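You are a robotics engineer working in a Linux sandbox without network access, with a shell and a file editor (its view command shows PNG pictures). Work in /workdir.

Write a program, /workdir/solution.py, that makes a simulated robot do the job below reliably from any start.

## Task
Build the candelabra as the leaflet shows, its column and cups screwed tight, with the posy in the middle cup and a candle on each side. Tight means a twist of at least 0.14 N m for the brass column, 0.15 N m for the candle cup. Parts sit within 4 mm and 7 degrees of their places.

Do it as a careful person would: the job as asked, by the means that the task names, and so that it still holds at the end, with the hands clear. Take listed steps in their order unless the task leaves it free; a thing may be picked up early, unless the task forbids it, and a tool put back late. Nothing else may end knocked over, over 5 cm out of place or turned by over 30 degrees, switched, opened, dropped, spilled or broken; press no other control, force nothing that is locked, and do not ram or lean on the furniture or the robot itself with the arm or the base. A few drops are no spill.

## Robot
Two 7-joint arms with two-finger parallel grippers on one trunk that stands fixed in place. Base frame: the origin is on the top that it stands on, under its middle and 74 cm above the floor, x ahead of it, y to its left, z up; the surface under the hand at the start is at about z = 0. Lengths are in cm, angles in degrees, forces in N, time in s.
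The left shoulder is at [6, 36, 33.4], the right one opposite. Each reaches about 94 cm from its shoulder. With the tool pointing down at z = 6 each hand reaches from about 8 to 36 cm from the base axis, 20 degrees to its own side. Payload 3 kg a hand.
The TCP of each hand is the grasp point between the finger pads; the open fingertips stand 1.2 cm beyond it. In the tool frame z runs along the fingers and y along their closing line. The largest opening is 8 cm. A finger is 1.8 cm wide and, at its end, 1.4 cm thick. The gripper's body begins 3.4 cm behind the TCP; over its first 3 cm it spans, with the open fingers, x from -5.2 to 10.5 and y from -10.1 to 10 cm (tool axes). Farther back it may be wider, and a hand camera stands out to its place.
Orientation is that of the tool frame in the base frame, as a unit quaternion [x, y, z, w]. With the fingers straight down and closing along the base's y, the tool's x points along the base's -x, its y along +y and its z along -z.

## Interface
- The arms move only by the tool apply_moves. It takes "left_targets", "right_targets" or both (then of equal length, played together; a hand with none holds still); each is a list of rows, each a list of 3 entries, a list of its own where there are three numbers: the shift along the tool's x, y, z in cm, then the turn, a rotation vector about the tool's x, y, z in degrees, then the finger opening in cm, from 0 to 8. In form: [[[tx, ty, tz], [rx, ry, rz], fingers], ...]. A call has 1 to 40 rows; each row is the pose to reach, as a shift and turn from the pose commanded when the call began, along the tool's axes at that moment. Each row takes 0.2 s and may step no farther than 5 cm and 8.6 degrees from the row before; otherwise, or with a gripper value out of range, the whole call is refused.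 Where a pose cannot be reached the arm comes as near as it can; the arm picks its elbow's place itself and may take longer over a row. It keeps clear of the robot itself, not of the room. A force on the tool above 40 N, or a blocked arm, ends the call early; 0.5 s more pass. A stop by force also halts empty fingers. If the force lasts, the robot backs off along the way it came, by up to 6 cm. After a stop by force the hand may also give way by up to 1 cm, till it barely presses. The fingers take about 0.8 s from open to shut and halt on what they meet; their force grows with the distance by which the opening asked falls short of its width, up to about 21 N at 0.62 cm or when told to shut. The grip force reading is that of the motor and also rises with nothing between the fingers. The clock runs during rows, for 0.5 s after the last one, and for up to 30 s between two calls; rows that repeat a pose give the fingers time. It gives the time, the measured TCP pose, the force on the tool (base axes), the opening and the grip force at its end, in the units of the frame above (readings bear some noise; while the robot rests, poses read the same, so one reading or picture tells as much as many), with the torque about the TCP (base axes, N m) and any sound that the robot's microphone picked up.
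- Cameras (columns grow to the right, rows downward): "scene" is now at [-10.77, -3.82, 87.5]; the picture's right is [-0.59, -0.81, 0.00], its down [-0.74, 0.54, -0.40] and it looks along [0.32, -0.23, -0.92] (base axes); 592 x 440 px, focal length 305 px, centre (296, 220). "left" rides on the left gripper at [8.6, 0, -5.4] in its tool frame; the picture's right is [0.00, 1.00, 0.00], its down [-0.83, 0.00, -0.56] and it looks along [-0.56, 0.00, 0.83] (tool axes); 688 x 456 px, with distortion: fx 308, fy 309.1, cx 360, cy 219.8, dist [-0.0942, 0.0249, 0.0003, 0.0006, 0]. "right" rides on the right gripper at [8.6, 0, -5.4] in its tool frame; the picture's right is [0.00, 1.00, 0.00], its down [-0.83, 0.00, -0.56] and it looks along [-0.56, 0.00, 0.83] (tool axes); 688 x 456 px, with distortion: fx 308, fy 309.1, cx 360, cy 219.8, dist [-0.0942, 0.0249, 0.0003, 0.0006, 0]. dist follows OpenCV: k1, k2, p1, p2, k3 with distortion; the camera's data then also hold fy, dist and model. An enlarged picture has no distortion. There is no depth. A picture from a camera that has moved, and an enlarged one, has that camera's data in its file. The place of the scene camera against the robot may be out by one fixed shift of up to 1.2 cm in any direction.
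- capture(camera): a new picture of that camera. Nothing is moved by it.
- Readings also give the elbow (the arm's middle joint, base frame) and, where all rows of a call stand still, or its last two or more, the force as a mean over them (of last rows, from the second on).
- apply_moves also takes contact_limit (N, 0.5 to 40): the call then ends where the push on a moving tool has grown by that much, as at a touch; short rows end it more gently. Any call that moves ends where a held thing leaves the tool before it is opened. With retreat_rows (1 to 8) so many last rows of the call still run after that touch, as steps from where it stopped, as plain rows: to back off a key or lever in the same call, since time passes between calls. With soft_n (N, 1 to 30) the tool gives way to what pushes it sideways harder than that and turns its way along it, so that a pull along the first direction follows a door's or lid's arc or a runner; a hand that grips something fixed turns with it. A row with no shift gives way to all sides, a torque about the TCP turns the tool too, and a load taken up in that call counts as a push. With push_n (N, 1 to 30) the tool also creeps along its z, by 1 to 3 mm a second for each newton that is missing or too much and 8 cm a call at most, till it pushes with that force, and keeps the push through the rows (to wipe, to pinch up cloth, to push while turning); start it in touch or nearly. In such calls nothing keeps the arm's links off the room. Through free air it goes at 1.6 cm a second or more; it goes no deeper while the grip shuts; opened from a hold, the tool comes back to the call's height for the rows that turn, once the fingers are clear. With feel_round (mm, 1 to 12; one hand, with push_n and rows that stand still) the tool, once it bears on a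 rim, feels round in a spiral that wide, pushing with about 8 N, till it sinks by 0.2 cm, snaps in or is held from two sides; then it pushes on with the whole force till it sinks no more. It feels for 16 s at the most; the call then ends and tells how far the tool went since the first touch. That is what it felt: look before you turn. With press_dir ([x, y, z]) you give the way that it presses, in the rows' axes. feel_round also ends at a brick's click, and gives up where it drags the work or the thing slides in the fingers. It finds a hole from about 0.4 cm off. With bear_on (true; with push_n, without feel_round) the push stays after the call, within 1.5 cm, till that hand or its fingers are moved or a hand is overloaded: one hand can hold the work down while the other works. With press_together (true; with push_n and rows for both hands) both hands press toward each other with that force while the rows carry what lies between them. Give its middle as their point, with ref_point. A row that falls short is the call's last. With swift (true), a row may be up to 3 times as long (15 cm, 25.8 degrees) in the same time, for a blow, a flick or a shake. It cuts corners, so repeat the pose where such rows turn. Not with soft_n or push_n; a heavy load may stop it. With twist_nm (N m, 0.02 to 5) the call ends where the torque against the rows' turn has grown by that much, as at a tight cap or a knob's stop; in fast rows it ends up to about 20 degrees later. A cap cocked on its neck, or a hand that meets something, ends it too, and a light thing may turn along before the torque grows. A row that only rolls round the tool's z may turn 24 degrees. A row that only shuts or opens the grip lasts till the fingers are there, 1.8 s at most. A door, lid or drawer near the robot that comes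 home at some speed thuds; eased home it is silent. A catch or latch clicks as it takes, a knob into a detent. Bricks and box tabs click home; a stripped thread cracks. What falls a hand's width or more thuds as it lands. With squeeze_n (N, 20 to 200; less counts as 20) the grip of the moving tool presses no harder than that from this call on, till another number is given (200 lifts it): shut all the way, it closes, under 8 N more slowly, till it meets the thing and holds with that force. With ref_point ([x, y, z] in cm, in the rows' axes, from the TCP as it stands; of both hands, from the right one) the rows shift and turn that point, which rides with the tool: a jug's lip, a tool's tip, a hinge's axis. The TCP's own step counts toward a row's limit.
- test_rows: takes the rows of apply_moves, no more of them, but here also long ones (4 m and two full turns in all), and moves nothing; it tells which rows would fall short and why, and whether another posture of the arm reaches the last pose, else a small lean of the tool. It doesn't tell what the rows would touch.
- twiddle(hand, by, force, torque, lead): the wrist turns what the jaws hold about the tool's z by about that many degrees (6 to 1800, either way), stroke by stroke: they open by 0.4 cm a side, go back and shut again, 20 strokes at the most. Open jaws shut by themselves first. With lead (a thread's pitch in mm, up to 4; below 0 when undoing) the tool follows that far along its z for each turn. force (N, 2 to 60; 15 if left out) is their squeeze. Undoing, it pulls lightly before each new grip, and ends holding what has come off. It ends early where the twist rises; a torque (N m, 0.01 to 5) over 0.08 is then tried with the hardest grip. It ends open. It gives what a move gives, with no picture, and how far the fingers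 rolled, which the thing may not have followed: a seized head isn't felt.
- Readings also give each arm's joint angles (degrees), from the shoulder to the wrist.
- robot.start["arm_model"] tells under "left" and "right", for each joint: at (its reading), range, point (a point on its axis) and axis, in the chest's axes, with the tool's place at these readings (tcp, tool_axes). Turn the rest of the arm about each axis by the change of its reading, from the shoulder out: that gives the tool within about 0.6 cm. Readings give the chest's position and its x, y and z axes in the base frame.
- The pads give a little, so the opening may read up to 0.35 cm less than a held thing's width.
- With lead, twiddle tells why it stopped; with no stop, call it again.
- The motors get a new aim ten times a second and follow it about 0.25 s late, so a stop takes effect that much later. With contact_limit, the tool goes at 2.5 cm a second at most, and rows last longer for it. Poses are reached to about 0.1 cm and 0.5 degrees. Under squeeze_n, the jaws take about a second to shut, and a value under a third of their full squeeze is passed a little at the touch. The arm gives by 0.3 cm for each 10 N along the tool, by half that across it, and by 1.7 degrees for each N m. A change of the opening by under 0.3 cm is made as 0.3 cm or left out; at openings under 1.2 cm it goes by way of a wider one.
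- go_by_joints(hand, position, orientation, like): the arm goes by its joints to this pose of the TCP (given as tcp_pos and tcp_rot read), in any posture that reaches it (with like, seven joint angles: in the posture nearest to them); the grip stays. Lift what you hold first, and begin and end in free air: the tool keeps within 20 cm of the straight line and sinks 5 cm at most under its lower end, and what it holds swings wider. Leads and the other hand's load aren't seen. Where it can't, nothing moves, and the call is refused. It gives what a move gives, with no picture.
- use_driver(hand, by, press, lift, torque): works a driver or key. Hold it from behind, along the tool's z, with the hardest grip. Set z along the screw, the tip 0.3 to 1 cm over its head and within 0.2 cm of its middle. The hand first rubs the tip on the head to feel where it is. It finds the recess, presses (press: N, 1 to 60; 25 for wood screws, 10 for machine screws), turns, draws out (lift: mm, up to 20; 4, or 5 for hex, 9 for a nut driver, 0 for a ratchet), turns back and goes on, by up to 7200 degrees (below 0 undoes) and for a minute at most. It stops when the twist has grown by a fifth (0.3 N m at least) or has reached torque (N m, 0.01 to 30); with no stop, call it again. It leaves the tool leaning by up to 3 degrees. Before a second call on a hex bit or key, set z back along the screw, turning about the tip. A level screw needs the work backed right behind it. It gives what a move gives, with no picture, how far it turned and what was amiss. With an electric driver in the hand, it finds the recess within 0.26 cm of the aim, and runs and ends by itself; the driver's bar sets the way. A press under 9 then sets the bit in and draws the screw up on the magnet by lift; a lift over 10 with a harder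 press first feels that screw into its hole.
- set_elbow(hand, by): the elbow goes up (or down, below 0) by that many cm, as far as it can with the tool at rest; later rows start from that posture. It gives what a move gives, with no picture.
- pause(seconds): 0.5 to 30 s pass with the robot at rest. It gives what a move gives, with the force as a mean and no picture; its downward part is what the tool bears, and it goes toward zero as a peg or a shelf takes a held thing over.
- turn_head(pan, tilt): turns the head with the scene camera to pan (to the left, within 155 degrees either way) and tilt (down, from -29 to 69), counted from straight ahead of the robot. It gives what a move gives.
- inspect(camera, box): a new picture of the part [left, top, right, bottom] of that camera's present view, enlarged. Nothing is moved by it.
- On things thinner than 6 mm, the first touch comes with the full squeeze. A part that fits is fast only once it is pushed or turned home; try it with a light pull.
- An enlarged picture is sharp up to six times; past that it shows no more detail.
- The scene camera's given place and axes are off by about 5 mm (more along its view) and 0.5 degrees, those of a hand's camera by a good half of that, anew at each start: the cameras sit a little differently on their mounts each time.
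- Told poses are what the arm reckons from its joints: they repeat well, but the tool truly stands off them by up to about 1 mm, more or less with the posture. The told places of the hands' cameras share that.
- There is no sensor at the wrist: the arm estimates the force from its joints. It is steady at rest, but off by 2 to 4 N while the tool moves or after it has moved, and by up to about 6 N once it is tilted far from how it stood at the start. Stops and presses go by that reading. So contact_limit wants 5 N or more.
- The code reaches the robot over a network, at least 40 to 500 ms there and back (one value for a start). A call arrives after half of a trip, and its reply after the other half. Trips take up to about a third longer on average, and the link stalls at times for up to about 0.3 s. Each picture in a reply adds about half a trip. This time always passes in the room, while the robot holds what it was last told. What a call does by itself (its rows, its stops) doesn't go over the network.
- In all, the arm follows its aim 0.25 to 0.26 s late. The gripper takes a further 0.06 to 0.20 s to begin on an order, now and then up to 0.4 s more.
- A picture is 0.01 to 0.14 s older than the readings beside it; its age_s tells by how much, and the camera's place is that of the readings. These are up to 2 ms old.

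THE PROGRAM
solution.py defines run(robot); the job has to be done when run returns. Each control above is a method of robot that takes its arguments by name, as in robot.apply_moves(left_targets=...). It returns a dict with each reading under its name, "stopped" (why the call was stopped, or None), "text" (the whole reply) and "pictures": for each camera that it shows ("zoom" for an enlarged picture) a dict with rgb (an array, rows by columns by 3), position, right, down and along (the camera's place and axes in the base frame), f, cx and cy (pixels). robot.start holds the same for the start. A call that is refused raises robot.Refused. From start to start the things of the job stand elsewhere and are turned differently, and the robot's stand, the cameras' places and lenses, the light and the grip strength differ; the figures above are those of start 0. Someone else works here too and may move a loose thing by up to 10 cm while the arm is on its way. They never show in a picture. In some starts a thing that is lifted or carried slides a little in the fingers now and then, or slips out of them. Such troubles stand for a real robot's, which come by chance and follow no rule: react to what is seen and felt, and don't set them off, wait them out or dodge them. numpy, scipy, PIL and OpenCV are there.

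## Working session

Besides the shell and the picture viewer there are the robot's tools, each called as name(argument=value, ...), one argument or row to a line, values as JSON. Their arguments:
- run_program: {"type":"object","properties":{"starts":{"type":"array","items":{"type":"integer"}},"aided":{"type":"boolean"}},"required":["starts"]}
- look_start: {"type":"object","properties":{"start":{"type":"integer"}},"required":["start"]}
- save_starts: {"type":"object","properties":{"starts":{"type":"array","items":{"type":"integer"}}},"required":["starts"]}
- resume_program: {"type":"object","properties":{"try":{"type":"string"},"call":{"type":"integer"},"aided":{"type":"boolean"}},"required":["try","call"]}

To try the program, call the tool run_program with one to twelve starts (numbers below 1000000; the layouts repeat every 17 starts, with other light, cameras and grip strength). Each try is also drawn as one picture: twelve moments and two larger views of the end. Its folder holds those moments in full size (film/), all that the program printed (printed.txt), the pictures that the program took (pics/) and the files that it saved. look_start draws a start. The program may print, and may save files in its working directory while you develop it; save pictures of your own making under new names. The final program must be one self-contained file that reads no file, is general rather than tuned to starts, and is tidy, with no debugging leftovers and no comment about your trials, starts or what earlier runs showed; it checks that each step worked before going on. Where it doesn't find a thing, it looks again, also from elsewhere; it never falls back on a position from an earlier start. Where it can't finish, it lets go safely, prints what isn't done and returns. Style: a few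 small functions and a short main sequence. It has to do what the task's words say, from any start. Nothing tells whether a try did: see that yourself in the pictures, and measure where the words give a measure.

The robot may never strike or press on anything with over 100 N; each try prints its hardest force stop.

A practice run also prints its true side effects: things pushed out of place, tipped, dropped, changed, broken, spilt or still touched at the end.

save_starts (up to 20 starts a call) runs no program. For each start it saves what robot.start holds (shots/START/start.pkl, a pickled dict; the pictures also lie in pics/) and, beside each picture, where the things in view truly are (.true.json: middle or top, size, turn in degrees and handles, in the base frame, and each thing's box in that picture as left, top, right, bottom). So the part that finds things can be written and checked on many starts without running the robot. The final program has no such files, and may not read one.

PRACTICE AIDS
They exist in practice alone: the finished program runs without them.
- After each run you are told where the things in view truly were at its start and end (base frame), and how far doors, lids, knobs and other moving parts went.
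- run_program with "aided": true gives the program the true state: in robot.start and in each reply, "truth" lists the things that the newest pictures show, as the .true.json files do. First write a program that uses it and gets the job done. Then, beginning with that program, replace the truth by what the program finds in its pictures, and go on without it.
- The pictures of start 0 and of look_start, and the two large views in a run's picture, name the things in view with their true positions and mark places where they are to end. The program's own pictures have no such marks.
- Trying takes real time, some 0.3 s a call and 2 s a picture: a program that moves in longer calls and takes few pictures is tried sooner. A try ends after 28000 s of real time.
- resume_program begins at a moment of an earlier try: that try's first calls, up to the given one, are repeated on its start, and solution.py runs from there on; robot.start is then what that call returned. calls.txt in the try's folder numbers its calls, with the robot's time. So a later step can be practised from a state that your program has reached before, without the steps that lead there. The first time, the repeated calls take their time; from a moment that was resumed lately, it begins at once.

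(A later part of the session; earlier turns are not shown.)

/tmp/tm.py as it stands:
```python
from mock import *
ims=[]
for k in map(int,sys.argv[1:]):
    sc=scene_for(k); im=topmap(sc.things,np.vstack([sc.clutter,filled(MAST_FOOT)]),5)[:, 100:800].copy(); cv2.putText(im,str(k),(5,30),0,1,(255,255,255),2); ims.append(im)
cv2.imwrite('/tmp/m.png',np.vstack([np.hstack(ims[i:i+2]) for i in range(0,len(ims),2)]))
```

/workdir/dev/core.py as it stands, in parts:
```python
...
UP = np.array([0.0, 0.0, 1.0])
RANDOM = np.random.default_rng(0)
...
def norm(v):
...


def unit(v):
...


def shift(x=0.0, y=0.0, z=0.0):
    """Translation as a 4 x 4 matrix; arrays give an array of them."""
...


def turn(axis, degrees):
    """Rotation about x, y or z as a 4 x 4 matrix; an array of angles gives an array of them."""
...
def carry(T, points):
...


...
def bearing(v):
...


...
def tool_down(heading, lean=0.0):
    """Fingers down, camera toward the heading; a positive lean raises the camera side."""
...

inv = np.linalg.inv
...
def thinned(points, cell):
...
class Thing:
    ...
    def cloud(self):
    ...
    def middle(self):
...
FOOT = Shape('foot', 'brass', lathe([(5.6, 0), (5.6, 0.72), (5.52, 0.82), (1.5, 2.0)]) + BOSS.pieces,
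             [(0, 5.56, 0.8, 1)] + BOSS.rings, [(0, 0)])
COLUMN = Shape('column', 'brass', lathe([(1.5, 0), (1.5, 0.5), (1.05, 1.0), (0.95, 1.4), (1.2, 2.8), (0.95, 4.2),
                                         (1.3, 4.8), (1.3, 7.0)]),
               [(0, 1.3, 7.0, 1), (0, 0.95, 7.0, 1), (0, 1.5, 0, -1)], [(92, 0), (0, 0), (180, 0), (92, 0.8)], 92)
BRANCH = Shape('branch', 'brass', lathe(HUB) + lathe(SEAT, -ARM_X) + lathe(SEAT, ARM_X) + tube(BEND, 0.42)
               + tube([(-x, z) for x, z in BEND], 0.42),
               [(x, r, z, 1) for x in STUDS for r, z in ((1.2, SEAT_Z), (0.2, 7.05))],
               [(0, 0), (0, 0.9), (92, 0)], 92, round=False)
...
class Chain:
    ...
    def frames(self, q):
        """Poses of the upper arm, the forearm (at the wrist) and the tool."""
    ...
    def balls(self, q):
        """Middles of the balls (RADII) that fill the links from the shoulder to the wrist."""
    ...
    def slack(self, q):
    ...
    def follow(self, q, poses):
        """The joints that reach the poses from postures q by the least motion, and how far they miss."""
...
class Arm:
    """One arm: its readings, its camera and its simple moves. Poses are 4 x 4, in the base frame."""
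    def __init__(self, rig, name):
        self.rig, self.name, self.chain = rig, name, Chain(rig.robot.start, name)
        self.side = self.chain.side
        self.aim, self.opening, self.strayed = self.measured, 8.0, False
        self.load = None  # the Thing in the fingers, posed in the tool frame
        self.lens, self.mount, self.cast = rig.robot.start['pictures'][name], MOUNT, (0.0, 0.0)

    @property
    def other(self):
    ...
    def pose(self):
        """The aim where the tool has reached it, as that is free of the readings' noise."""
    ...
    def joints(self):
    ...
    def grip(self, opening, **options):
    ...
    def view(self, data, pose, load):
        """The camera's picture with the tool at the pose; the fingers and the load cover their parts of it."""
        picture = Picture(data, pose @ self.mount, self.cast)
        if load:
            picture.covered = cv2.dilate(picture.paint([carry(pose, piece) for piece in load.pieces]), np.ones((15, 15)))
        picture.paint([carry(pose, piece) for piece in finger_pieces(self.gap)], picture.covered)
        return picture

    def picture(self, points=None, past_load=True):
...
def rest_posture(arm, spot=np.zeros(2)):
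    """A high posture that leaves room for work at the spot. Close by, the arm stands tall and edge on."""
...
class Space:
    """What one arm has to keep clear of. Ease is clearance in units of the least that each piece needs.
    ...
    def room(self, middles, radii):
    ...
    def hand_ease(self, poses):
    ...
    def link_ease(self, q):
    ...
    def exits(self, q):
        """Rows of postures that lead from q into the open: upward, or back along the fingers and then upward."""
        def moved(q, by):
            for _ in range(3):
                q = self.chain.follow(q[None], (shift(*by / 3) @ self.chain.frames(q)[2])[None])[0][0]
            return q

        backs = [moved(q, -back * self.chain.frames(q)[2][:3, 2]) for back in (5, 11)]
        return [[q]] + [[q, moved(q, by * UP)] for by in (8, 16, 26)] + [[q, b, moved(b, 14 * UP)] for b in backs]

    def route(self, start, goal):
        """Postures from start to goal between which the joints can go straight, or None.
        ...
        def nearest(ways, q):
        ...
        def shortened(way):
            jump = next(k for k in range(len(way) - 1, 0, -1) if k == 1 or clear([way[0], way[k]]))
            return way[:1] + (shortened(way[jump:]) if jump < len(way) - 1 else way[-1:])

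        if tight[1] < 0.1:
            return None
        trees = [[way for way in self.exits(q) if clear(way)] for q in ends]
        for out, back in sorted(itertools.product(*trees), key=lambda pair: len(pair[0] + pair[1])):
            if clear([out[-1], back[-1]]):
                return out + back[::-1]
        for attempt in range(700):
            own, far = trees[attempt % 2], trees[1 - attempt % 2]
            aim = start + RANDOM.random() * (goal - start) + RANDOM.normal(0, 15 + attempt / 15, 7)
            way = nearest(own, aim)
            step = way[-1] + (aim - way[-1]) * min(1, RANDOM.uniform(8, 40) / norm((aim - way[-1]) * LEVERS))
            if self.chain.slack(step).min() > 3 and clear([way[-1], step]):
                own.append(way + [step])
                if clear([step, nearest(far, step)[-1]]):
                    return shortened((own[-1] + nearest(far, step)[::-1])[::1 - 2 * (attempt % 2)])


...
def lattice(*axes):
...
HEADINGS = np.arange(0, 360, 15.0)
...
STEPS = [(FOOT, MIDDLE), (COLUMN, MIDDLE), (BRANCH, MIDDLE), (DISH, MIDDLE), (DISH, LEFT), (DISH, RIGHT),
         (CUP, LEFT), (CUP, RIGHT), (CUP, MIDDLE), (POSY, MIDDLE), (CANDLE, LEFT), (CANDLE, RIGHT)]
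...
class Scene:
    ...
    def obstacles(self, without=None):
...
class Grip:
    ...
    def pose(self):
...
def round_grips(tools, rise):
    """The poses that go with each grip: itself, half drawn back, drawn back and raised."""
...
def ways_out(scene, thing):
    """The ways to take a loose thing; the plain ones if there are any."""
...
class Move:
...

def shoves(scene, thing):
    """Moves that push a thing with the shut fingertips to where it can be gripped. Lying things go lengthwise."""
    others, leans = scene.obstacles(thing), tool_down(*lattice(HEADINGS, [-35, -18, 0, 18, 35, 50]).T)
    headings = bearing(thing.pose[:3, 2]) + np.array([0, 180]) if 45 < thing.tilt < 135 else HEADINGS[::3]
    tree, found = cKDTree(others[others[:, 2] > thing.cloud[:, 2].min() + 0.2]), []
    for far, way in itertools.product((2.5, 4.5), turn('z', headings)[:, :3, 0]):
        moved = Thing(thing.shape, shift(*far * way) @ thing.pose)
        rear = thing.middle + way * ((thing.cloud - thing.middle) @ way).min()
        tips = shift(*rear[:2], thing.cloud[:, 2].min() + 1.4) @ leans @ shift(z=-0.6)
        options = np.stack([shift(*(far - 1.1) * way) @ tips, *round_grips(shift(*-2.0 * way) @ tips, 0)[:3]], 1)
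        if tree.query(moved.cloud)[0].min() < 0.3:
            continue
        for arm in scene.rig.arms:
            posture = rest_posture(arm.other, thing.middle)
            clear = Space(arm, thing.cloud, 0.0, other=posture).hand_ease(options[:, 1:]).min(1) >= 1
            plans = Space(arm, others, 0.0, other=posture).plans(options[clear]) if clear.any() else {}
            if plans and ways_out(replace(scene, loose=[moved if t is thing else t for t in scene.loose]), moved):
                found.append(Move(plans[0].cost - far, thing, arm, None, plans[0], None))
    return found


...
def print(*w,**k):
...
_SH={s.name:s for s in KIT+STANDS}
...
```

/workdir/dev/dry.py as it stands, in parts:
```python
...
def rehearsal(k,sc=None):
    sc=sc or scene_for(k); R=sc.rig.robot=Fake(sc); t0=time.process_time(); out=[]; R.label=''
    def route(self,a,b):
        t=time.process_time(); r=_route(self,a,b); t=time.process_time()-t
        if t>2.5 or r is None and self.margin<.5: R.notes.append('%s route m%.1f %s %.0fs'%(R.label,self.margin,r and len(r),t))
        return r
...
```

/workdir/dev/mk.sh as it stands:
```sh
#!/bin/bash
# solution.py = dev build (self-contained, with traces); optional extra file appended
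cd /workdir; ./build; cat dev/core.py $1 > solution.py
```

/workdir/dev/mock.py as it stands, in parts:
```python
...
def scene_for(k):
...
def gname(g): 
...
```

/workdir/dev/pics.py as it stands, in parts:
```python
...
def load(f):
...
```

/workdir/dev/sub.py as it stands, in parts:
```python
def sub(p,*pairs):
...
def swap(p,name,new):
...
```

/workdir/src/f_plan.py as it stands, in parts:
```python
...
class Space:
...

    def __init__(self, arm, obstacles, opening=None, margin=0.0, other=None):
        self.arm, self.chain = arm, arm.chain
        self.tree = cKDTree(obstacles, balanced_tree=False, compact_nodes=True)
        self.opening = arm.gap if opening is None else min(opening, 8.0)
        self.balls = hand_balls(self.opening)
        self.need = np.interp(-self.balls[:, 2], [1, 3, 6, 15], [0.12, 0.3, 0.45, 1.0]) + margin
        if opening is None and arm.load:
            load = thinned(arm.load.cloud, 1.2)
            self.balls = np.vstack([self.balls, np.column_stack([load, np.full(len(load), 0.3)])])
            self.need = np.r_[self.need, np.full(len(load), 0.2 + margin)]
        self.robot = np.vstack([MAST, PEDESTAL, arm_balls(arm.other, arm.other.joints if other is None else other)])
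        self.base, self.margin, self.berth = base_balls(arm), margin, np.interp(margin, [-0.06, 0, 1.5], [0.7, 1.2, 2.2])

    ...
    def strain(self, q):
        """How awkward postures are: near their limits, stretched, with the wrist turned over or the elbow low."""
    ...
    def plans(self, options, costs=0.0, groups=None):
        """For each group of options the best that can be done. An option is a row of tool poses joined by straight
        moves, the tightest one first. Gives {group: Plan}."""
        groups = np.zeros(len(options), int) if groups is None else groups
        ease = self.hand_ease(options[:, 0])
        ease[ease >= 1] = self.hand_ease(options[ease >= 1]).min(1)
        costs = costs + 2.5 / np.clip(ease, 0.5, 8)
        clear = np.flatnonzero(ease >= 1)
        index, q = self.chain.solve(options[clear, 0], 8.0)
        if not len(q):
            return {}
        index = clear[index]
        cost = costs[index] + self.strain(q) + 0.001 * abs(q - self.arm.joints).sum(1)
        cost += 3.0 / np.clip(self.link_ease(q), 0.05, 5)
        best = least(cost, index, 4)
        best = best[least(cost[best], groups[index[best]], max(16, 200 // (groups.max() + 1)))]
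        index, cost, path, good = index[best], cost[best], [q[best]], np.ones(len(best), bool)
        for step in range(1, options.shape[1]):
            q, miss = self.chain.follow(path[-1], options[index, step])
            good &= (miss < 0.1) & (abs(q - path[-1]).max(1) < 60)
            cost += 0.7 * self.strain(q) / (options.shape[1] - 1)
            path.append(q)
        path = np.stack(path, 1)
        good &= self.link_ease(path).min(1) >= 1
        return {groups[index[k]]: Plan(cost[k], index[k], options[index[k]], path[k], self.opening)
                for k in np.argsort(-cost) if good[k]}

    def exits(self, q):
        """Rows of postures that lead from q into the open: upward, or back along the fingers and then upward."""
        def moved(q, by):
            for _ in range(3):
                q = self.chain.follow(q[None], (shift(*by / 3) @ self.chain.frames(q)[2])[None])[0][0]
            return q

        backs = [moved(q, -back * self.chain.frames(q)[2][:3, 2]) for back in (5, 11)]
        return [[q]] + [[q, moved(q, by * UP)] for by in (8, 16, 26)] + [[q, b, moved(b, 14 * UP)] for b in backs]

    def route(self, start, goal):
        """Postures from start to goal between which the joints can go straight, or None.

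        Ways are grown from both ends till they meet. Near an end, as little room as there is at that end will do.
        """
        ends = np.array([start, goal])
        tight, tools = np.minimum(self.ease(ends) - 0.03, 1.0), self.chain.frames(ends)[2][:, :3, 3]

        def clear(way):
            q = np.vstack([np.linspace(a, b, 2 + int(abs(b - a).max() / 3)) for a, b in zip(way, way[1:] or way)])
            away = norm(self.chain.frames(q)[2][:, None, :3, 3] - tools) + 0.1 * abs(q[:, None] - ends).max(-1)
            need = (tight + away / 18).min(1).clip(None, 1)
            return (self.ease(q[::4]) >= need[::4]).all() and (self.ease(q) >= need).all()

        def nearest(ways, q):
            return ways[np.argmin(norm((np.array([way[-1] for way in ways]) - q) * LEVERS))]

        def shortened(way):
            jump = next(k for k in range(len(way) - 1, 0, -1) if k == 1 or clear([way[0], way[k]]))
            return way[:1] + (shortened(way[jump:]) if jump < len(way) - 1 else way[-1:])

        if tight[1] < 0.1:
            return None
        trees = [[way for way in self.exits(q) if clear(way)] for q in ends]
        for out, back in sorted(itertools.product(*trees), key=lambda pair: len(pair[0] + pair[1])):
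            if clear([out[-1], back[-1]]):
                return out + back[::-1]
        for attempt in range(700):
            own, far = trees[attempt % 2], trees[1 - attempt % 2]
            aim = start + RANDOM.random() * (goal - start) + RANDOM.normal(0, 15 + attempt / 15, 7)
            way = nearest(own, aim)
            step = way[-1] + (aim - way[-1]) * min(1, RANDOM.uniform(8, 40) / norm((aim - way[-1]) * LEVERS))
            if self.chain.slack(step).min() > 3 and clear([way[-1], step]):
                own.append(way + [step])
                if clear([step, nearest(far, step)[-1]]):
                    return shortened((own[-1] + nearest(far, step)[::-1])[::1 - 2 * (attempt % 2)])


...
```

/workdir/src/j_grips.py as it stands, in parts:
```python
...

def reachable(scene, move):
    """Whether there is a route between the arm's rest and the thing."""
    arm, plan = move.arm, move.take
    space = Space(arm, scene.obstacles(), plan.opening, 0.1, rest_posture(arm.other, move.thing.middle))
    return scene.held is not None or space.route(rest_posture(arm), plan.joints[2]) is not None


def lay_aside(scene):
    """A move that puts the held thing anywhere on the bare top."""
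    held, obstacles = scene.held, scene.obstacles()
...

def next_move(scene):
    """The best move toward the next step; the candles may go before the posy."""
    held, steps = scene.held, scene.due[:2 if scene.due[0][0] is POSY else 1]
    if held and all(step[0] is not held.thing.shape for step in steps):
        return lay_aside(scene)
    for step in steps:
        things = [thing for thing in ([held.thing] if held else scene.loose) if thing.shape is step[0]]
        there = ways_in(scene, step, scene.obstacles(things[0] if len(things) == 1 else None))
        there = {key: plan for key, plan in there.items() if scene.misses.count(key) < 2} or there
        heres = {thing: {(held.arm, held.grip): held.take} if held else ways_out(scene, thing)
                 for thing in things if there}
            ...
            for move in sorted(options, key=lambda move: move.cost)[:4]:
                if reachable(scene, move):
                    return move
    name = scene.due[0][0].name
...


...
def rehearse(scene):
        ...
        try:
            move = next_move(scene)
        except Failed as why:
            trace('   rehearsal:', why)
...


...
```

```bash
cd /workdir; cat > /tmp/e.py <<'E'
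from sub import *
swap('j_grips','shoves','''def shoves(scene, thing):
    """Moves that push a thing with the shut fingertips to where it can be gripped. Lying things go lengthwise."""
    others, low = scene.obstacles(thing), thing.cloud[:, 2].min()
    headings = bearing(thing.pose[:3, 2]) + np.array([0, 180]) if 45 < thing.tilt < 135 else HEADINGS[::3]
    aside, up, heading, lean = lattice([-0.7, 0, 0.7], [0, 0.7], HEADINGS, [-35, -18, 0, 18, 35, 54]).T
    tree, found = cKDTree(others[others[:, 2] > low + 0.2]), []
    for far, line in itertools.product((2.5, 4.0), turn('z', headings)):
        way = line[:3, 0]
        moved, rear = Thing(thing.shape, shift(*far * way) @ thing.pose), ((thing.cloud - thing.middle) @ way).min()
        tips = shift(*thing.middle[:2], low + 1.4) @ line @ shift(rear, aside, up) @ tool_down(heading, lean) @ shift(z=-0.9)
        options = np.stack([shift(*(far - 1.1) * way) @ tips, *round_grips(shift(*-2.0 * way) @ tips, 0)[:3]], 1)
        for arm in scene.rig.arms if tree.query(moved.cloud)[0].min() > 0.3 else ():
            posture = rest_posture(arm.other, thing.middle)
            meets = Space(arm, thing.cloud, 0.0, other=posture).hand_ease(options[:, 1:]).min(1) < 1
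            plans = Space(arm, others, 0.0, other=posture).plans(options, 2 * (abs(aside) + up) + 99 * meets)
            after = replace(scene, loose=[moved if other is thing else other for other in scene.loose])
            if plans and not meets[plans[0].option] and ways_out(after, moved):
                found.append(Move(plans[0].cost - far, thing, arm, None, plans[0], None))
    return found
''')
E
./py /tmp/e.py; cat dev/sub.py; ./build; cat > /tmp/s16.py <<'E'
import dry
from dry import *
sc=scene_for(16)
_go=core.go
def go(arm,goal,obs):
    try: _go(arm,goal,obs)
    except Failed:
        import traceback; print([f.name for f in traceback.extract_stack()])
        pickle.dump(dict(arm=arm.name,q=arm.joints,goal=goal,other=arm.other.joints,obs=obs,gap=arm.gap,load=arm.load and (arm.load.shape.name,arm.load.pose)),open('/tmp/fail16.pkl','wb'))
        raise
core.go=go
rehearsal(16,sc)
E
export OMP_NUM_THREADS=1 OPENBLAS_NUM_THREADS=1; (./py /tmp/s16.py > /tmp/d2.txt 2>&1 &) ; ./py dev/dry.py 9 -v | cut -c1-500; sleep 20; cat /tmp/d2.txt
```

```text
def sub(p,*pairs):
    p='/workdir/src/'+p if '/' not in p else p
    s=open(p).read()
    for a,b in pairs:
        assert s.count(a)==1,(p,a,s.count(a))
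        s=s.replace(a,b)
    open(p,'w').write(s)
def swap(p,name,new):
    "replace a top-level def"
    import re
    p='/workdir/src/'+p if '/' not in p else p; s=open(p).read()
    m=re.search(r'^def '+name+r'\(.*?(?=^\S|\Z)',s,re.S|re.M); assert m,name
    m=re.compile(r'^def '+name+r'\(.*?\n(?=\n\n\S|\Z)',re.S|re.M).search(s)
    open(p,'w').write(s[:m.start()]+new.strip('\n')+'\n'+s[m.end():] if new.strip() else s[:m.start()]+s[m.end()+2:])
         rehearsal: no way to bring a column to its place
      site [23.1 10.1] 15 stays 2.6978609783035736 7 1
         rehearsal: no way to bring a column to its place
      site [26.5  3. ] 135  4.057814081873633 7 1
         rehearsal: no way to bring a column to its place
      site [26.5  3. ] 30  4.14151356545555 7 1
9 site [23. 10.] 15 (53s): FAILED: no way to bring a column to its place | t 0 swings 0 cpu 60Traceback (most recent call last):
  File "/tmp/e.py", line 2, in <module>
    swap('j_grips','shoves','''def shoves(scene, thing):
    ~~~~^^^^^^^^^^^^^^^^^^^^^^^^^^^^^^^^^^^^^^^^^^^^^^^^
        """Moves that push a thing with the shut fingertips to where it can be gripped. Lying things go lengthwise."""
        ^^^^^^^^^^^^^^^^^^^^^^^^^^^^^^^^^^^^^^^^^^^^^^^^^^^^^^^^^^^^^^^^^^^^^^^^^^^^^^^^^^^^^^^^^^^^^^^^^^^^^^^^^^^^^^
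    ...<16 lines>...
        return found
        ^^^^^^^^^^^^
    ''')
    ^^^^
  File "/workdir/dev/sub.py", line 11, in swap
    p='/workdir/src/'+p if '/' not in p else p; s=open(p).read()
                                                  ~~~~^^^
FileNotFoundError: [Errno 2] No such file or directory: '/workdir/src/j_grips'
```

```bash
cd /workdir; sed -i "s/'j_grips'/'j_grips.py'/" /tmp/e.py; ./py /tmp/e.py; ./build; export OMP_NUM_THREADS=1 OPENBLAS_NUM_THREADS=1; ./py dev/dry.py 9 -v | cut -c1-500; cat /tmp/d2.txt
```

```text
      site [23.1 10.1] 15 stays 2.6978609783035736 7 12
9 site [23. 10.] 15 (129s): SHOVE colL-70*! colR-52* colR0 braR0 disR0 disR0 disR-15 cupR0 cupR0 cupR133*! cupR-42* cupR0 posL-75 canL-42 canL-42 | t 702 swings 163 cpu 285
['<module>', 'rehearsal', 'carry_out', 'put_down', 'travel', 'rest', 'go']
['<module>', 'rehearsal', 'carry_out', 'put_down', 'travel', 'go']
16 site [15.  1.] 60 (95s): colL75* colL0 braR-65 disR-15 disL25 disR-15*! disR0 cupL0 cupR0 cupR0 posL-56*! FAILED: no clear way for the left arm | t 558 swings 135 cpu 219
       route m0.1 None 3s; column route m1.5 None 3s; column route m0.7 None 3s; column route m1.5 None 5s; column route m0.7 None 5s; column route m0.1 6 5s; dish route m0.1 None 1s
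```

```bash
cd /workdir; cat > /tmp/s16b.py <<'E'
from mock import *
import core
d=pickle.load(open('/tmp/fail16.pkl','rb')); sc=scene_for(16); a=sc.rig.arms[d['arm']=='right']
sc.rig.now[a.name+'_joint angles']=d['q']*a.chain.sign; sc.rig.now[a.other.name+'_joint angles']=d['other']*a.other.chain.sign; sc.rig.now[a.name+'_finger_gap']=d['gap']
a.load=Thing(core._SH[d['load'][0]],d['load'][1])
print(d['q'].round(),d['goal'].round(),d['other'].round())
for m in (1.5,.7,.1):
    sp=Space(a,d['obs'],margin=m); Q=np.array([d['q'],d['goal']]); T=a.chain.frames(Q)[2]
    print(m,sp.hand_ease(T),sp.link_ease(Q),T[:,:3,3].round(1).tolist())
M=carry(T[1],sp.balls[:,:3]); r=sp.room(M,sp.balls[:,3]); k=np.argmin(r/sp.need); print(k,M[k],r[k],sp.need[k],sp.tree.data[sp.tree.query(M[k])[1]])
E
./py /tmp/s16b.py
```

```text
[-30.  53. -61. 126.  78.  69.  29.] [-52.  26.  -6. 128.  -3.  47. -11.] [-90. -38.   0. 135.   0.  92. -45.]
1.5 [0.24 1.2 ] [0.74 3.64] [[9.6, -12.6, 3.2], [29.0, -4.0, 4.8]]
0.7 [0.46 2.26] [0.98 4.8 ] [[9.6, -12.6, 3.2], [29.0, -4.0, 4.8]]
0.1 [1.3  5.71] [1.29 6.32] [[9.6, -12.6, 3.2], [29.0, -4.0, 4.8]]
41 [32.77 -7.77 18.23] 6.10511760354507 1.0694444444444446 [ 32.01 -17.43  12.81]
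```

```bash
cd /workdir; cat >> /tmp/s16b.py <<'E'
for way in sp.exits(d['q'])[1:]:
    q = np.vstack([np.linspace(a_, b, 5) for a_, b in zip(way, way[1:])]); T=a.chain.frames(q)[2]
    print(sp.hand_ease(T).round(1),sp.link_ease(q).round(1))
for m in (.1,.1,0,-.06,-.06):
    t=time.time(); r=Space(a,d['obs'],margin=m).route(d['q'],d['goal']); print(m,r and len(r),time.time()-t)
E
./py /tmp/s16b.py | tail -10
```

```text
[ 1.3 -0.1 -1.1 -1.5  0.7] [1.3 1.5 1.6 1.6 1.6]
[ 1.3 -1.4  0.2  0.7  0.3] [1.3 1.9 2.2 2.2 1.8]
[ 1.3 -0.6 -1.2 -3.7 -4. ] [1.3 2.8 3.1 0.5 0.2]
[ 1.3  1.   1.2  1.6  1.5  1.5  1.8  1.   0.2 -0.8] [1.3 1.2 1.1 0.9 0.8 0.8 1.2 1.4 1.4 1.1]
[ 1.3  1.1  1.2  1.4  2.1  2.1  1.1  0.3 -1.3 -1.9] [ 1.3  1.2  1.   0.7  0.3  0.3  0.7  0.9 -0.4 -0.9]
0.1 5 3.3071773052215576
0.1 None 5.139294862747192
0 None 5.3967578411102295
-0.06 None 6.040355443954468
-0.06 None 6.228020668029785
```

```bash
cd /workdir; cat > /tmp/e.py <<'E'
from sub import *
sub('f_plan.py',
("""    def __init__(self, arm, obstacles, opening=None, margin=0.0, other=None):
        self.arm, self.chain = arm, arm.chain
""","""    def __init__(self, arm, obstacles, opening=None, margin=0.0, other=None, load=None):
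        self.arm, self.chain, load = arm, arm.chain, arm.load if opening is None else load
"""),
("""        if opening is None and arm.load:
            load = thinned(arm.load.cloud, 1.2)
            self.balls = np.vstack([self.balls, np.column_stack([load, np.full(len(load), 0.3)])])
            self.need = np.r_[self.need, np.full(len(load), 0.2 + margin)]
""","""        if load:
            points = thinned(load.cloud, 1.2)
            self.balls = np.vstack([self.balls, np.column_stack([points, np.full(len(points), 0.3)])])
            self.need = np.r_[self.need, np.full(len(points), 0.2 + margin)]
"""),
("""    def exits(self, q):
        \"\"\"Rows of postures that lead from q into the open: upward, or back along the fingers and then upward.\"\"\"
        def moved(q, by):
            for _ in range(3):
                q = self.chain.follow(q[None], (shift(*by / 3) @ self.chain.frames(q)[2])[None])[0][0]
            return q

        backs = [moved(q, -back * self.chain.frames(q)[2][:3, 2]) for back in (5, 11)]
        return [[q]] + [[q, moved(q, by * UP)] for by in (8, 16, 26)] + [[q, b, moved(b, 14 * UP)] for b in backs]
""","""    def moved(self, q, by):
        \"\"\"The postures that have the tool shifted by each of the given steps from where it is in the posture q.\"\"\"
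        tool, q = self.chain.frames(q)[2], np.tile(q, (len(by), 1))
        for share in (0.35, 0.7, 1):
            q = self.chain.follow(q, shift(*share * by.T) @ tool)[0]
        return q

    def exits(self, q):
        \"\"\"Rows of postures that lead from q into the open: upward, or back along the fingers and then upward.\"\"\"
        backs = self.moved(q, np.outer([-5, -11], self.chain.frames(q)[2][:3, 2]))
        return ([[q]] + [[q, raised] for raised in self.moved(q, np.outer([8, 16, 26], UP))]
                + [[q, back, *self.moved(back, 14 * UP[None])] for back in backs])

    def escape(self, q):
        \"\"\"A row of postures that feels its way from q toward more room, in short random steps.\"\"\"
        way = [q]
        for _ in range(12):
            steps = self.moved(way[-1], 3 * unit(RANDOM.normal(size=(24, 3)))) + RANDOM.normal(0, 1.5, (24, 7))
            ease = np.minimum(self.ease(steps), self.ease((steps + way[-1]) / 2) + 0.3).clip(None, 4)
            gone = norm(self.chain.frames(steps)[2][:, :3, 3] - self.chain.frames(q)[2][:3, 3])
            way.append(steps[np.argmax(np.where(self.chain.slack(steps).min(1) > 3, ease + 0.1 * gone, -9))])
        return way
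"""),
("""            own, far = trees[attempt % 2], trees[1 - attempt % 2]
""","""            own, far = trees[attempt % 2], trees[1 - attempt % 2]
            if attempt % 200 < 2:
                way = self.escape(own[0][0])
                own += itertools.takewhile(lambda way: clear(way[-2:]), (way[:k + 1] for k in range(1, len(way))))
"""))
swap('j_grips.py','reachable','''def reachable(scene, move):
    """Whether there are routes from the arm's rest to the thing, and back with it."""
    arm, thing, plan = move.arm, move.thing, move.take
    home, other = rest_posture(arm), rest_posture(arm.other, thing.middle)
    if not Space(arm, scene.obstacles(), plan.opening, 0.1, other).route(home, plan.joints[2]):
        return False
    load = move.grip and Thing(thing.shape, inv(move.grip.pose))
    return not load or Space(arm, scene.obstacles(thing), move.grip.width, 0.1, other, load).route(plan.joints[3], home)
''')
sub('j_grips.py',("if reachable(scene, move):","if held or reachable(scene, move):"))
E
./py /tmp/e.py; ./build; ./py /tmp/s16b.py | tail -5
```

```text
0.1 None 11.812296867370605
0.1 None 12.345617771148682
0 6 7.174154758453369
-0.06 4 8.551251649856567
-0.06 4 5.706453561782837
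```

```bash
cd /workdir; cat > /tmp/e.py <<'E'
from sub import *
import re
p='/workdir/src/f_plan.py'; s=open(p).read()
i=s.index('    def escape('); j=s.index('    def route(')
s=s[:i]+s[j:]
i=s.index('            if attempt % 200 < 2:'); j=s.index('            aim = start +')
s=s[:i]+s[j:]
open(p,'w').write(s)
sub('f_plan.py',("def route(self, start, goal):","def route(self, start, goal, patience=700):"),("for attempt in range(700):","for attempt in range(patience):"))
swap('j_grips.py','reachable','''def reachable(scene, move, patience):
    """Whether there are routes from the arm's rest to the thing, and back with it."""
    arm, thing, plan = move.arm, move.thing, move.take
    home, other = rest_posture(arm), rest_posture(arm.other, thing.middle)
    legs = [(Space(arm, scene.obstacles(), plan.opening, 0.1, other), home, plan.joints[2])]
    if move.grip:
        load = Thing(thing.shape, inv(move.grip.pose))
        legs.append((Space(arm, scene.obstacles(thing), move.grip.width, 0.1, other, load), plan.joints[3], home))
    return all(space.route(start, goal, patience) for space, start, goal in legs)
''')
sub('j_grips.py',("reachable(scene, move):\n                    return","reachable(scene, move, patience):\n                    return"),("def next_move(scene):","def next_move(scene, patience=500):"),
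("            move = next_move(scene)\n        except","            move = next_move(scene, patience=120)\n        except"))
sub('/workdir/dev/dry.py',("def route(self,a,b):","def route(self,a,b,*k):"),("r=_route(self,a,b)","r=_route(self,a,b,*k)"))
E
./py /tmp/e.py; ./build; dev/two "16 -v" "4 -v"
```

```text
      site [15.1  0.6] 60 stays 3.353151834168876 9 12
16 site [15.  1.] 60 (133s): SHOVE colR83*! colL0 braR-65 disR-15 disL25 disR-15*! disR0 cupL0 cupR0 cupR0 posL-59*! FAILED: no clear way for the left arm | t 616 swings 160 cpu 319
       route m0.1 None 1s;  route m0.1 None 3s;  route m0.1 None 4s; column route m0.1 None 3s; column route m0.1 None 2s; dish route m0.1 None 2s; posy route m1.5 None 5s
      site [ 38.5 -25.5] 75  5.122927879741316 7 12
4 site [ 38. -26.] 75 (107s): fooL-22 colR-52* colR0 braL95 disL15 disR15 disR0 cupR0 cupR54*! cupR0 cupR-30* cupR0 posR-50*! posL-62 canR-42 canR-42 | t 752 swings 189 cpu 233
      branch route m0.1 None 2s; posy route m1.5 7 4s
```

```bash
cd /workdir; cat > /tmp/e.py <<'E'
from sub import *
sub('f_plan.py',
("""upward, or back along the fingers and then upward.\"\"\"
        backs = self.moved(q, np.outer([-5, -11], self.chain.frames(q)[2][:3, 2]))
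        return ([[q]] + [[q, raised] for raised in self.moved(q, np.outer([8, 16, 26], UP))]
                + [[q, back, *self.moved(back, 14 * UP[None])] for back in backs])
""","""upward, back along the fingers, or on a trail found before.\"\"\"
        backs = self.moved(q, np.outer([-5, -11], self.chain.frames(q)[2][:3, 2]))
        ways = [[q]] + [[q, raised] for raised in self.moved(q, np.outer([8, 16, 26], UP))]
        ways += [[q, back, *self.moved(back, 14 * UP[None])] for back in backs]
        trails = [trail for trail in self.arm.trails if abs(trail[0] - q).max() < 15][-2:]
        return ways + [[q, *trail[1:k + 1]] for trail in trails for k in range(1, len(trail))]
"""),
("""                    return shortened((own[-1] + nearest(far, step)[::-1])[::1 - 2 * (attempt % 2)])
""","""                    trail = shortened(own[-1] + nearest(far, step)[::-1])
                    self.arm.trails += [trail, trail[::-1]]
                    return trail[::1 - 2 * (attempt % 2)]
"""),
("                return out + back[::-1]\n","                return out + back[::-1]\n"))
sub('e_move.py',("        self.load = None  # the Thing in the fingers, posed in the tool frame\n","        self.load = None  # the Thing in the fingers, posed in the tool frame\n        self.trails = []  # the routes that had to be searched for\n"))
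E
./py /tmp/e.py; ./build; ./py /tmp/tm.py 16; cat > /tmp/s16c.py <<'E'
from mock import *
import core
sc=scene_for(16); sc.site=shift(15.1,.6)@turn('z',60); sc.built=STEPS[:1]; sc.loose=[t for t in sc.loose if t.shape is not FOOT]
th=[t for t in sc.loose if t.shape is COLUMN][0]; print(th.middle,th.pose[:3,2])
for (arm,g),plan in ways_out(sc,th).items():
    home, other = rest_posture(arm), rest_posture(arm.other, th.middle)
    load = Thing(th.shape, inv(g.pose))
    for sp,q in ((Space(arm, sc.obstacles(), plan.opening, 0.1, other),plan.joints[2]),(Space(arm, sc.obstacles(th), g.width, 0.1, other, load), plan.joints[3])):
        t=time.time(); r=sp.route(q,home,500); print(arm.name,gname(g),q.round(),sp.ease(q[None]).round(2),r and len(r),round(time.time()-t,1))
        for way in sp.exits(q)[1:6]:
            Q = np.vstack([np.linspace(a_, b, 5)[1:] for a_, b in zip(way, way[1:])]); T=arm.chain.frames(Q)[2]
            if not r: print('     ',sp.hand_ease(T).round(1),sp.link_ease(Q).round(1))
E
./py /tmp/s16c.py
```

```text
[ 2.13 18.12  1.43] [-0.64 -0.77 -0.03]
left (lean 75 z6.0) [ -44.  -57.  -98.  170.  -73.   62. -116.] [1.88] None 2.6
      [1.5 1.4 1.6 1.9] [3.2 3.1 3.  3. ]
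      [0.9 0.5 0.9 2.1] [3.6 3.9 4.5 5.2]
      [-0.2 -1.1 -0.3  1.8] [4.6 5.9 6.3 5.2]
      [1.6 1.3 1.1 1.  0.4 0.2 0.4 1.2] [3.5 3.6 3.7 3.8 4.6 5.4 6.3 5.9]
      [ 0.9  0.2 -0.1 -0.1 -0.5 -0.6 -0.5  0.1] [3.8 4.4 5.  5.7 6.3 6.3 6.3 6.3]
left (lean 75 z6.0) [ -19.  -33. -120.  170.  -72.   33. -115.] [1.74] 4 2.9
left (lean -75 z6.0) [-43. -46. -95. 171. -66.  52.  60.] [1.88] 3 0.2
left (lean -75 z6.0) [ -19.  -33. -120.  170.  -72.   33.   65.] [1.48] 3 0.4
```

View /tmp/m.png

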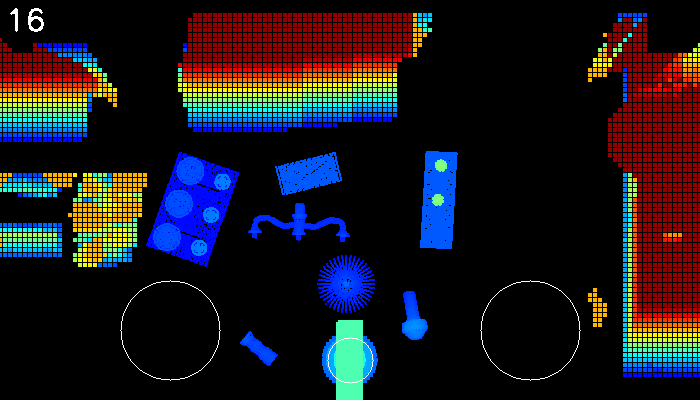

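```bash
cd /workdir; cat > /tmp/e.py <<'E'
from sub import *
p='/workdir/src/f_plan.py'; s=open(p).read()
i=s.index('    def exits('); j=s.index('    def route(')
s=s[:i]+'''    def exits(self, q):
        """Rows of postures that lead from q into the open: upward, back along the fingers, or on a trail found before."""
        rows = [self.moved(q, np.outer([7, 15, 25], UP))]
        for back in self.moved(q, np.outer([-5, -11], self.chain.frames(q)[2][:3, 2])):
            rows.append([back, *self.moved(back, np.outer([7, 15], UP))])
        return rows + [trail[1:] for trail in self.arm.trails if abs(trail[0] - q).max() < 15][-2:]

'''+s[j:]
open(p,'w').write(s)
sub('f_plan.py',
("""        def nearest(ways, q):""","""        def sprouts(q):
            for row in self.exits(q):
                yield from itertools.takewhile(lambda way: clear(way[-2:]), ([q, *row[:k + 1]] for k in range(len(row))))

        def nearest(ways, q):"""),
("        trees = [[way for way in self.exits(q) if clear(way)] for q in ends]\n","        trees = [[[q], *sprouts(q)] for q in ends]\n"),
("                return out + back[::-1]\n","                return shortened(out + back[::-1])\n"),
("for a, b in zip(way, way[1:] or way)])","for a, b in zip(way, way[1:])])"),
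)
E
./py /tmp/e.py; ./build; sed -i 's/for way in sp.exits(q)\[1:6\]:/for way in [[q,*r] for r in sp.exits(q)]:/' /tmp/s16c.py; ./py /tmp/s16c.py; dev/two "16 -v" "2 -v"
```

```text
[ 2.13 18.12  1.43] [-0.64 -0.77 -0.03]
left (lean 75 z6.0) [ -44.  -57.  -98.  170.  -73.   62. -116.] [1.88] 5 0.4
left (lean 75 z6.0) [ -19.  -33. -120.  170.  -72.   33. -115.] [1.74] 4 0.7
left (lean -75 z6.0) [-43. -46. -95. 171. -66.  52.  60.] [1.88] 3 0.2
left (lean -75 z6.0) [ -19.  -33. -120.  170.  -72.   33.   65.] [1.48] 3 0.5
      site [15.1  0.6] 60 stays 3.353151834168876 9 12
16 site [15.  1.] 60 (129s): colL75* colR0 braR-65 disR-15 disL25 disR31*! disR0 cupL0 cupR0 cupR0 posL-56*! FAILED: no clear way for the left arm | t 574 swings 142 cpu 259
       route m0.1 None 1s;  route m0.1 None 2s; column route m1.5 None 4s; column route m1.5 5 4s; dish route m0.1 None 2s; cup route m0.1 None 6s; cup route m0.1 None 5s
      site [ 35.5 -12. ] 135  3.7031185433943237 8 12
2 site [ 36. -12.] 135 (102s): fooL0 colR110* colR-52* colR0 braL15 disL15 disL15 disR0 cupR0 cupL0 cupR0 posL-57*! posR-62 canL0 canL0 | t 752 swings 193 cpu 209
      column stroke r room 2.3 body -1.9 ball 24 at [ 36. -12.  10.]; column miss 1.6; column release r room 2.3 body -4.7 ball 24 at [ 36. -12.  10.]; column let_go r room 3.3 body -5.1 ball 28 at [ 32. -23.  13.]; branch hop r room -0.0 body -5.1 ball 39 at [ 32. -23.  11.]
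```

```bash
cd /workdir; cat > /tmp/s2.py <<'E'
import dry
from dry import *
sc=scene_for(2); sc.site=shift(35.5,-12)@turn('z',135)
_p=Arm.play
def play(a,steps,**o):
    r=_p(a,steps,**o)
    if a.rig.robot.label=='column': print(sys._getframe(2).f_code.co_name,a.joints.round(),a.aim[:3,3].round(1))
    return r
Arm.play=play
_c=core.carry_out
def c(sc,m):
    if m.thing.shape is BRANCH: sys.exit()
    print('plan',m.leave.joints[[0,3,5,9 if len(m.leave.joints)>9 else 0]].round() if len(m.leave.joints)>5 else ''); _c(sc,m)
dry.carry_out=c
rehearsal(2,sc)
E
export OMP_NUM_THREADS=1 OPENBLAS_NUM_THREADS=1; sed -i 's/^sc=scene_for(16)$/sc=scene_for(16); sc.site=shift(15.1,.6)@turn("z",60); sc.built=STEPS[:1]; sc.loose=[t for t in sc.loose if t.shape is not FOOT]/' /tmp/s16.py; (./py /tmp/s16.py > /tmp/d2.txt 2>&1 &) ; ./py /tmp/s2.py | tail -42 | cut -c1-150; sleep 80; cat /tmp/d2.txt
```

```text
lower [ -11.   26.    3.  131.   28.   71. -165.] [ 43.3 -33.3   6.7]
lower [ -11.   27.    3.  130.   29.   70. -165.] [ 43.3 -33.3   5.9]
release [ -11.   27.    3.  130.   29.   70. -165.] [ 43.3 -33.3   5.9]
let_go [ -13.   26.    1.  124.   25.   78. -164.] [ 46.6 -36.6   9.6]
plan [[ -33.   15.   63.  157.  -41.   21. -157.]
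 [ -65.   13.   98.  159.  -29.   26. -165.]
 [ -35.   17.   65.  157.  -44.   22. -200.]
 [  -2.    7.   38.  159.  -15.   16. -130.]]
take [   9.   -3.   -4.  162.   -1.   22. -115.] [ 43. -33.  12.]
take [   9.   -3.   -4.  162.   -1.   22. -115.] [ 43. -33.  12.]
ease_to [   8.   10.   -3.  160.    3.   10. -117.] [ 43. -33.   6.]
take [   8.   10.   -3.  160.    3.   10. -117.] [ 43. -33.   6.]
take [   8.    8.   -3.  160.    2.   11. -117.] [ 43.  -33.    6.7]
find_place [ -73.    8.  108.  159.  -19.   24. -128.] [ 35.5 -12.   12.5]
find_place [ -61.   20.   92.  157.  -43.   31. -201.] [ 35.5 -12.   12.5]
lower [ -56.   19.   86.  157.  -43.   28. -201.] [ 35.5 -12.   11.5]
lower [ -45.   17.   75.  157.  -43.   25. -200.] [ 35.5 -12.    9.9]
lower [ -39.   17.   68.  157.  -44.   23. -200.] [ 35.5 -12.    9. ]
start_thread [ -15.    8.   49.  159.  -20.   17. -127.] [ 35.5 -12.    8.9]
release [ -15.    8.   49.  159.  -20.   17. -127.] [ 35.5 -12.    8.9]
stroke [ -36.   15.   66.  157.  -41.   22. -202.] [ 35.5 -12.    8.9]
stroke [ -36.   15.   66.  157.  -41.   22. -202.] [ 35.5 -12.    8.9]
stroke [   7.    6.   30.  159.  -12.   16. -132.] [ 35.5 -12.    8.5]
stroke [   7.    6.   30.  159.  -12.   16. -132.] [ 35.5 -12.    8.5]
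stroke [ -28.   11.   60.  158.  -31.   19. -208.] [ 35.5 -12.    8.9]
stroke [ -28.   11.   60.  158.  -31.   19. -208.] [ 35.5 -12.    8.9]
stroke [ 135.   67.  -81.  152.   86.   66. -194.] [ 35.5 -12.    8.5]
stroke [ 135.   67.  -81.  152.   86.   66. -194.] [ 35.5 -12.    8.5]
stroke [ -28.   11.   60.  158.  -31.   19. -208.] [ 35.5 -12.    8.9]
stroke [ -28.   11.   60.  158.  -31.   19. -208.] [ 35.5 -12.    8.9]
stroke [ 135.   67.  -81.  152.   86.   66. -194.] [ 35.5 -12.    8.5]
stroke [ 135.   67.  -81.  152.   86.   66. -194.] [ 35.5 -12.    8.5]
stroke [ 129.   39.  -77.  153.   70.   41. -208.] [ 35.5 -12.    8.9]
stroke [ 129.   39.  -77.  153.   70.   41. -208.] [ 35.5 -12.    8.9]
stroke [ 137.   77.  -82.  152.   91.   74. -194.] [ 35.5 -12.    8.5]
stroke [ 137.   77.  -82.  152.   91.   74. -194.] [ 35.5 -12.    8.5]
stroke [ 141.   98.  -83.  152.   99.   94. -208.] [ 35.5 -12.    8.9]
stroke [ 141.   98.  -83.  152.   99.   94. -208.] [ 35.5 -12.    8.9]
stroke [ 139.   98.  -83.  152.  100.   94. -193.] [ 35.5 -12.    8.5]
stroke [ 139.   98.  -83.  152.  100.   94. -193.] [ 35.5 -12.    8.5]
release [ 139.   98.  -83.  152.  100.   94. -193.] [ 35.5 -12.    8.5]
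let_go [ 138.   98.  -94.  152.   91.   99. -194.] [ 35.5 -12.   14.5]
```

```bash
cd /workdir; cat /tmp/d2.txt; ./py /tmp/s16b.py 2>&1 | head -5;  cat > /tmp/e.py <<'E'
from sub import *
sub('f_plan.py',
("            cost += 0.7 * self.strain(q) / (options.shape[1] - 1)\n",""),
("        path = np.stack(path, 1)\n","        cost, path = cost + np.max([self.strain(q) for q in path], axis=0), np.stack(path, 1)\n"))
E
./py /tmp/e.py; ./build
```

```text
Traceback (most recent call last):
  File "/tmp/s16b.py", line 5, in <module>
    a.load=Thing(core._SH[d['load'][0]],d['load'][1])
                          ~~~~~~~~~^^^
TypeError: 'NoneType' object is not subscriptable
```

```bash
cd /workdir; sleep 5; cat /tmp/d2.txt; pgrep -af s16; sed -i "s/^a.load=Thing/a.load=d['load'] and Thing/" /tmp/s16b.py; sed -i "s/for way in sp.exits(d\['q'\])\[1:\]:/for way in [[d['q'],*r] for r in sp.exits(d['q'])]:/" /tmp/s16b.py;  ./py /tmp/s16b.py 2>&1 | head -9
```

```text
['<module>', 'rehearsal', 'carry_out', 'put_down', 'travel', 'rest', 'go']
16 site [15.  1.] 60 (0s): colL75* colR0 braR-65 disR-15 disL25 disR30*! disR0 cupL0 cupR0 cupR0 posL-57*! posL-62 canL-20 canL-42 | t 671 swings 161 cpu 131
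      column route m1.5 None 3s; column route m1.5 5 4s; dish route m0.1 None 2s; cup route m0.1 None 2s; cup route m0.1 None 3s; posy route m1.5 None 5s; posy route m0.7 None 5s
[ -6.   0.   0.  35.   0. 140. -45.] [ 90. -38.   0. 135.   0.  92. -45.] [58. 55. 19. 89. 27. 23. 99.]
1.5 [3.64 3.64] [1.73 0.84] [[39.9, 32.4, 81.3], [6.0, 67.6, 45.0]]
0.7 [4.8 4.8] [2.28 1.11] [[39.9, 32.4, 81.3], [6.0, 67.6, 45.0]]
0.1 [6.32 6.32] [3.   1.46] [[39.9, 32.4, 81.3], [6.0, 67.6, 45.0]]
41 [ 6.01 69.89 59.37] 54.366299311748826 1.0694444444444446 [ 6. 88. 60.]
[6.3 6.3 6.3 6.3 6.3 6.3 6.3 6.3 6.3 6.3 6.3 6.3 6.3 6.3 6.3] [3.  3.5 3.9 4.4 4.3 4.3 4.5 4.1 3.7 3.3 3.3 4.  4.4 4.  3.6]
[6.3 6.3 6.3 6.3 6.3 6.3 6.3 6.3 6.3 6.3 6.3 6.3 6.3 6.3 6.3] [3.  3.5 4.  4.5 4.3 4.3 4.  3.7 3.4 3.1 3.1 3.5 3.8 4.2 4.5]
[6.3 6.3 6.3 6.3 6.3 6.3 6.3 6.3 6.3 6.3 6.3 6.3 6.3 6.3 6.3] [3.  3.2 3.3 3.5 3.6 3.6 2.9 2.3 1.7 1.2 1.2 0.9 0.7 0.5 0.4]
0.1 None 1.6055352687835693
```

```bash
cd /workdir; dev/two "13" "7"; dev/mk.sh; python3 -c "import ast;ast.parse(open('/workdir/solution.py').read())"
```

```text
Still running in the background as job /tmp/bash_jobs.1000/3fe658d66417 (pid 8765).
```

```bash
cat /tmp/d1.txt /tmp/d2.txt; ps aux | grep dry.py | head
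```

```text
13 site [25. -2.] 105 (85s): colR75* colL0 braR-90* braR-65 disL15 disL35 disR-15 cupL0 cupR0 cupL52* cupR0 posL75 canL0 canR-42 | t 703 swings 175 cpu 175
agent     8891  0.0  0.0   4320  2696 ?        S    15:11   0:00 grep dry.py
```

```bash
cd /workdir; kill -INT 8769; sleep 2; tail -30 /tmp/d2.txt | grep -v '^    ' | cut -c1-200
```

```text
  File "/workdir/dev/core.py", line 1577, in travel
  File "/workdir/dev/core.py", line 897, in go
  File "/workdir/dev/core.py", line 896, in <genexpr>
  File "/workdir/dev/dry.py", line 43, in route
  File "/workdir/dev/core.py", line 868, in route
  File "/workdir/dev/core.py", line 844, in clear
  File "/workdir/dev/core.py", line 784, in ease
  File "/workdir/dev/core.py", line 249, in frames
  File "/workdir/dev/core.py", line 47, in turn
KeyboardInterrupt
```

```bash
cd /workdir; grep -v '^    ' /tmp/d2.txt | cut -c1-200 | head; cat > /tmp/s7.py <<'E'
import dry
from dry import *
_c=core.carry_out
def c(sc,m):
    print('move',m.thing.shape.name,m.arm.name,m.grip and gname(m.grip),m.step,round(time.process_time()),flush=True); _c(sc,m)
dry.carry_out=c
import signal; signal.signal(signal.SIGALRM,lambda *a:1/0); signal.alarm(330)
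try: rehearsal(7)
except ZeroDivisionError:
    import traceback; tb=sys.exc_info()[2]
    while tb:
        f=tb.tb_frame; print(f.f_code.co_name,{k:(v.round().tolist() if isinstance(v,np.ndarray) and v.size<8 else v) for k,v in f.f_locals.items() if k in('attempt','start','goal','margin','tight')}); tb=tb.tb_next
E
export OMP_NUM_THREADS=1 OPENBLAS_NUM_THREADS=1;  ./py /tmp/s7.py -v 2>&1 | cut -c1-250
```

```text
Traceback (most recent call last):
  File "/workdir/dev/dry.py", line 61, in <module>
  File "/workdir/dev/dry.py", line 55, in rehearsal
  File "/workdir/dev/core.py", line 1873, in carry_out
  File "/workdir/dev/core.py", line 1809, in put_down
  File "/workdir/dev/core.py", line 1577, in travel
  File "/workdir/dev/core.py", line 897, in go
  File "/workdir/dev/core.py", line 896, in <genexpr>
  File "/workdir/dev/dry.py", line 43, in route
  File "/workdir/dev/core.py", line 868, in route
         rehearsal: no way to bring a posy to its place
<module> {}
rehearsal {}
choose_site {}
rehearse {}
next_move {}
ways_out {}
ways {}
plans {}
hand_ease {}
room {}
scipy.spatial._ckdtree.cKDTree.query {}
_reshape_dispatcher {}
<lambda> {}
```

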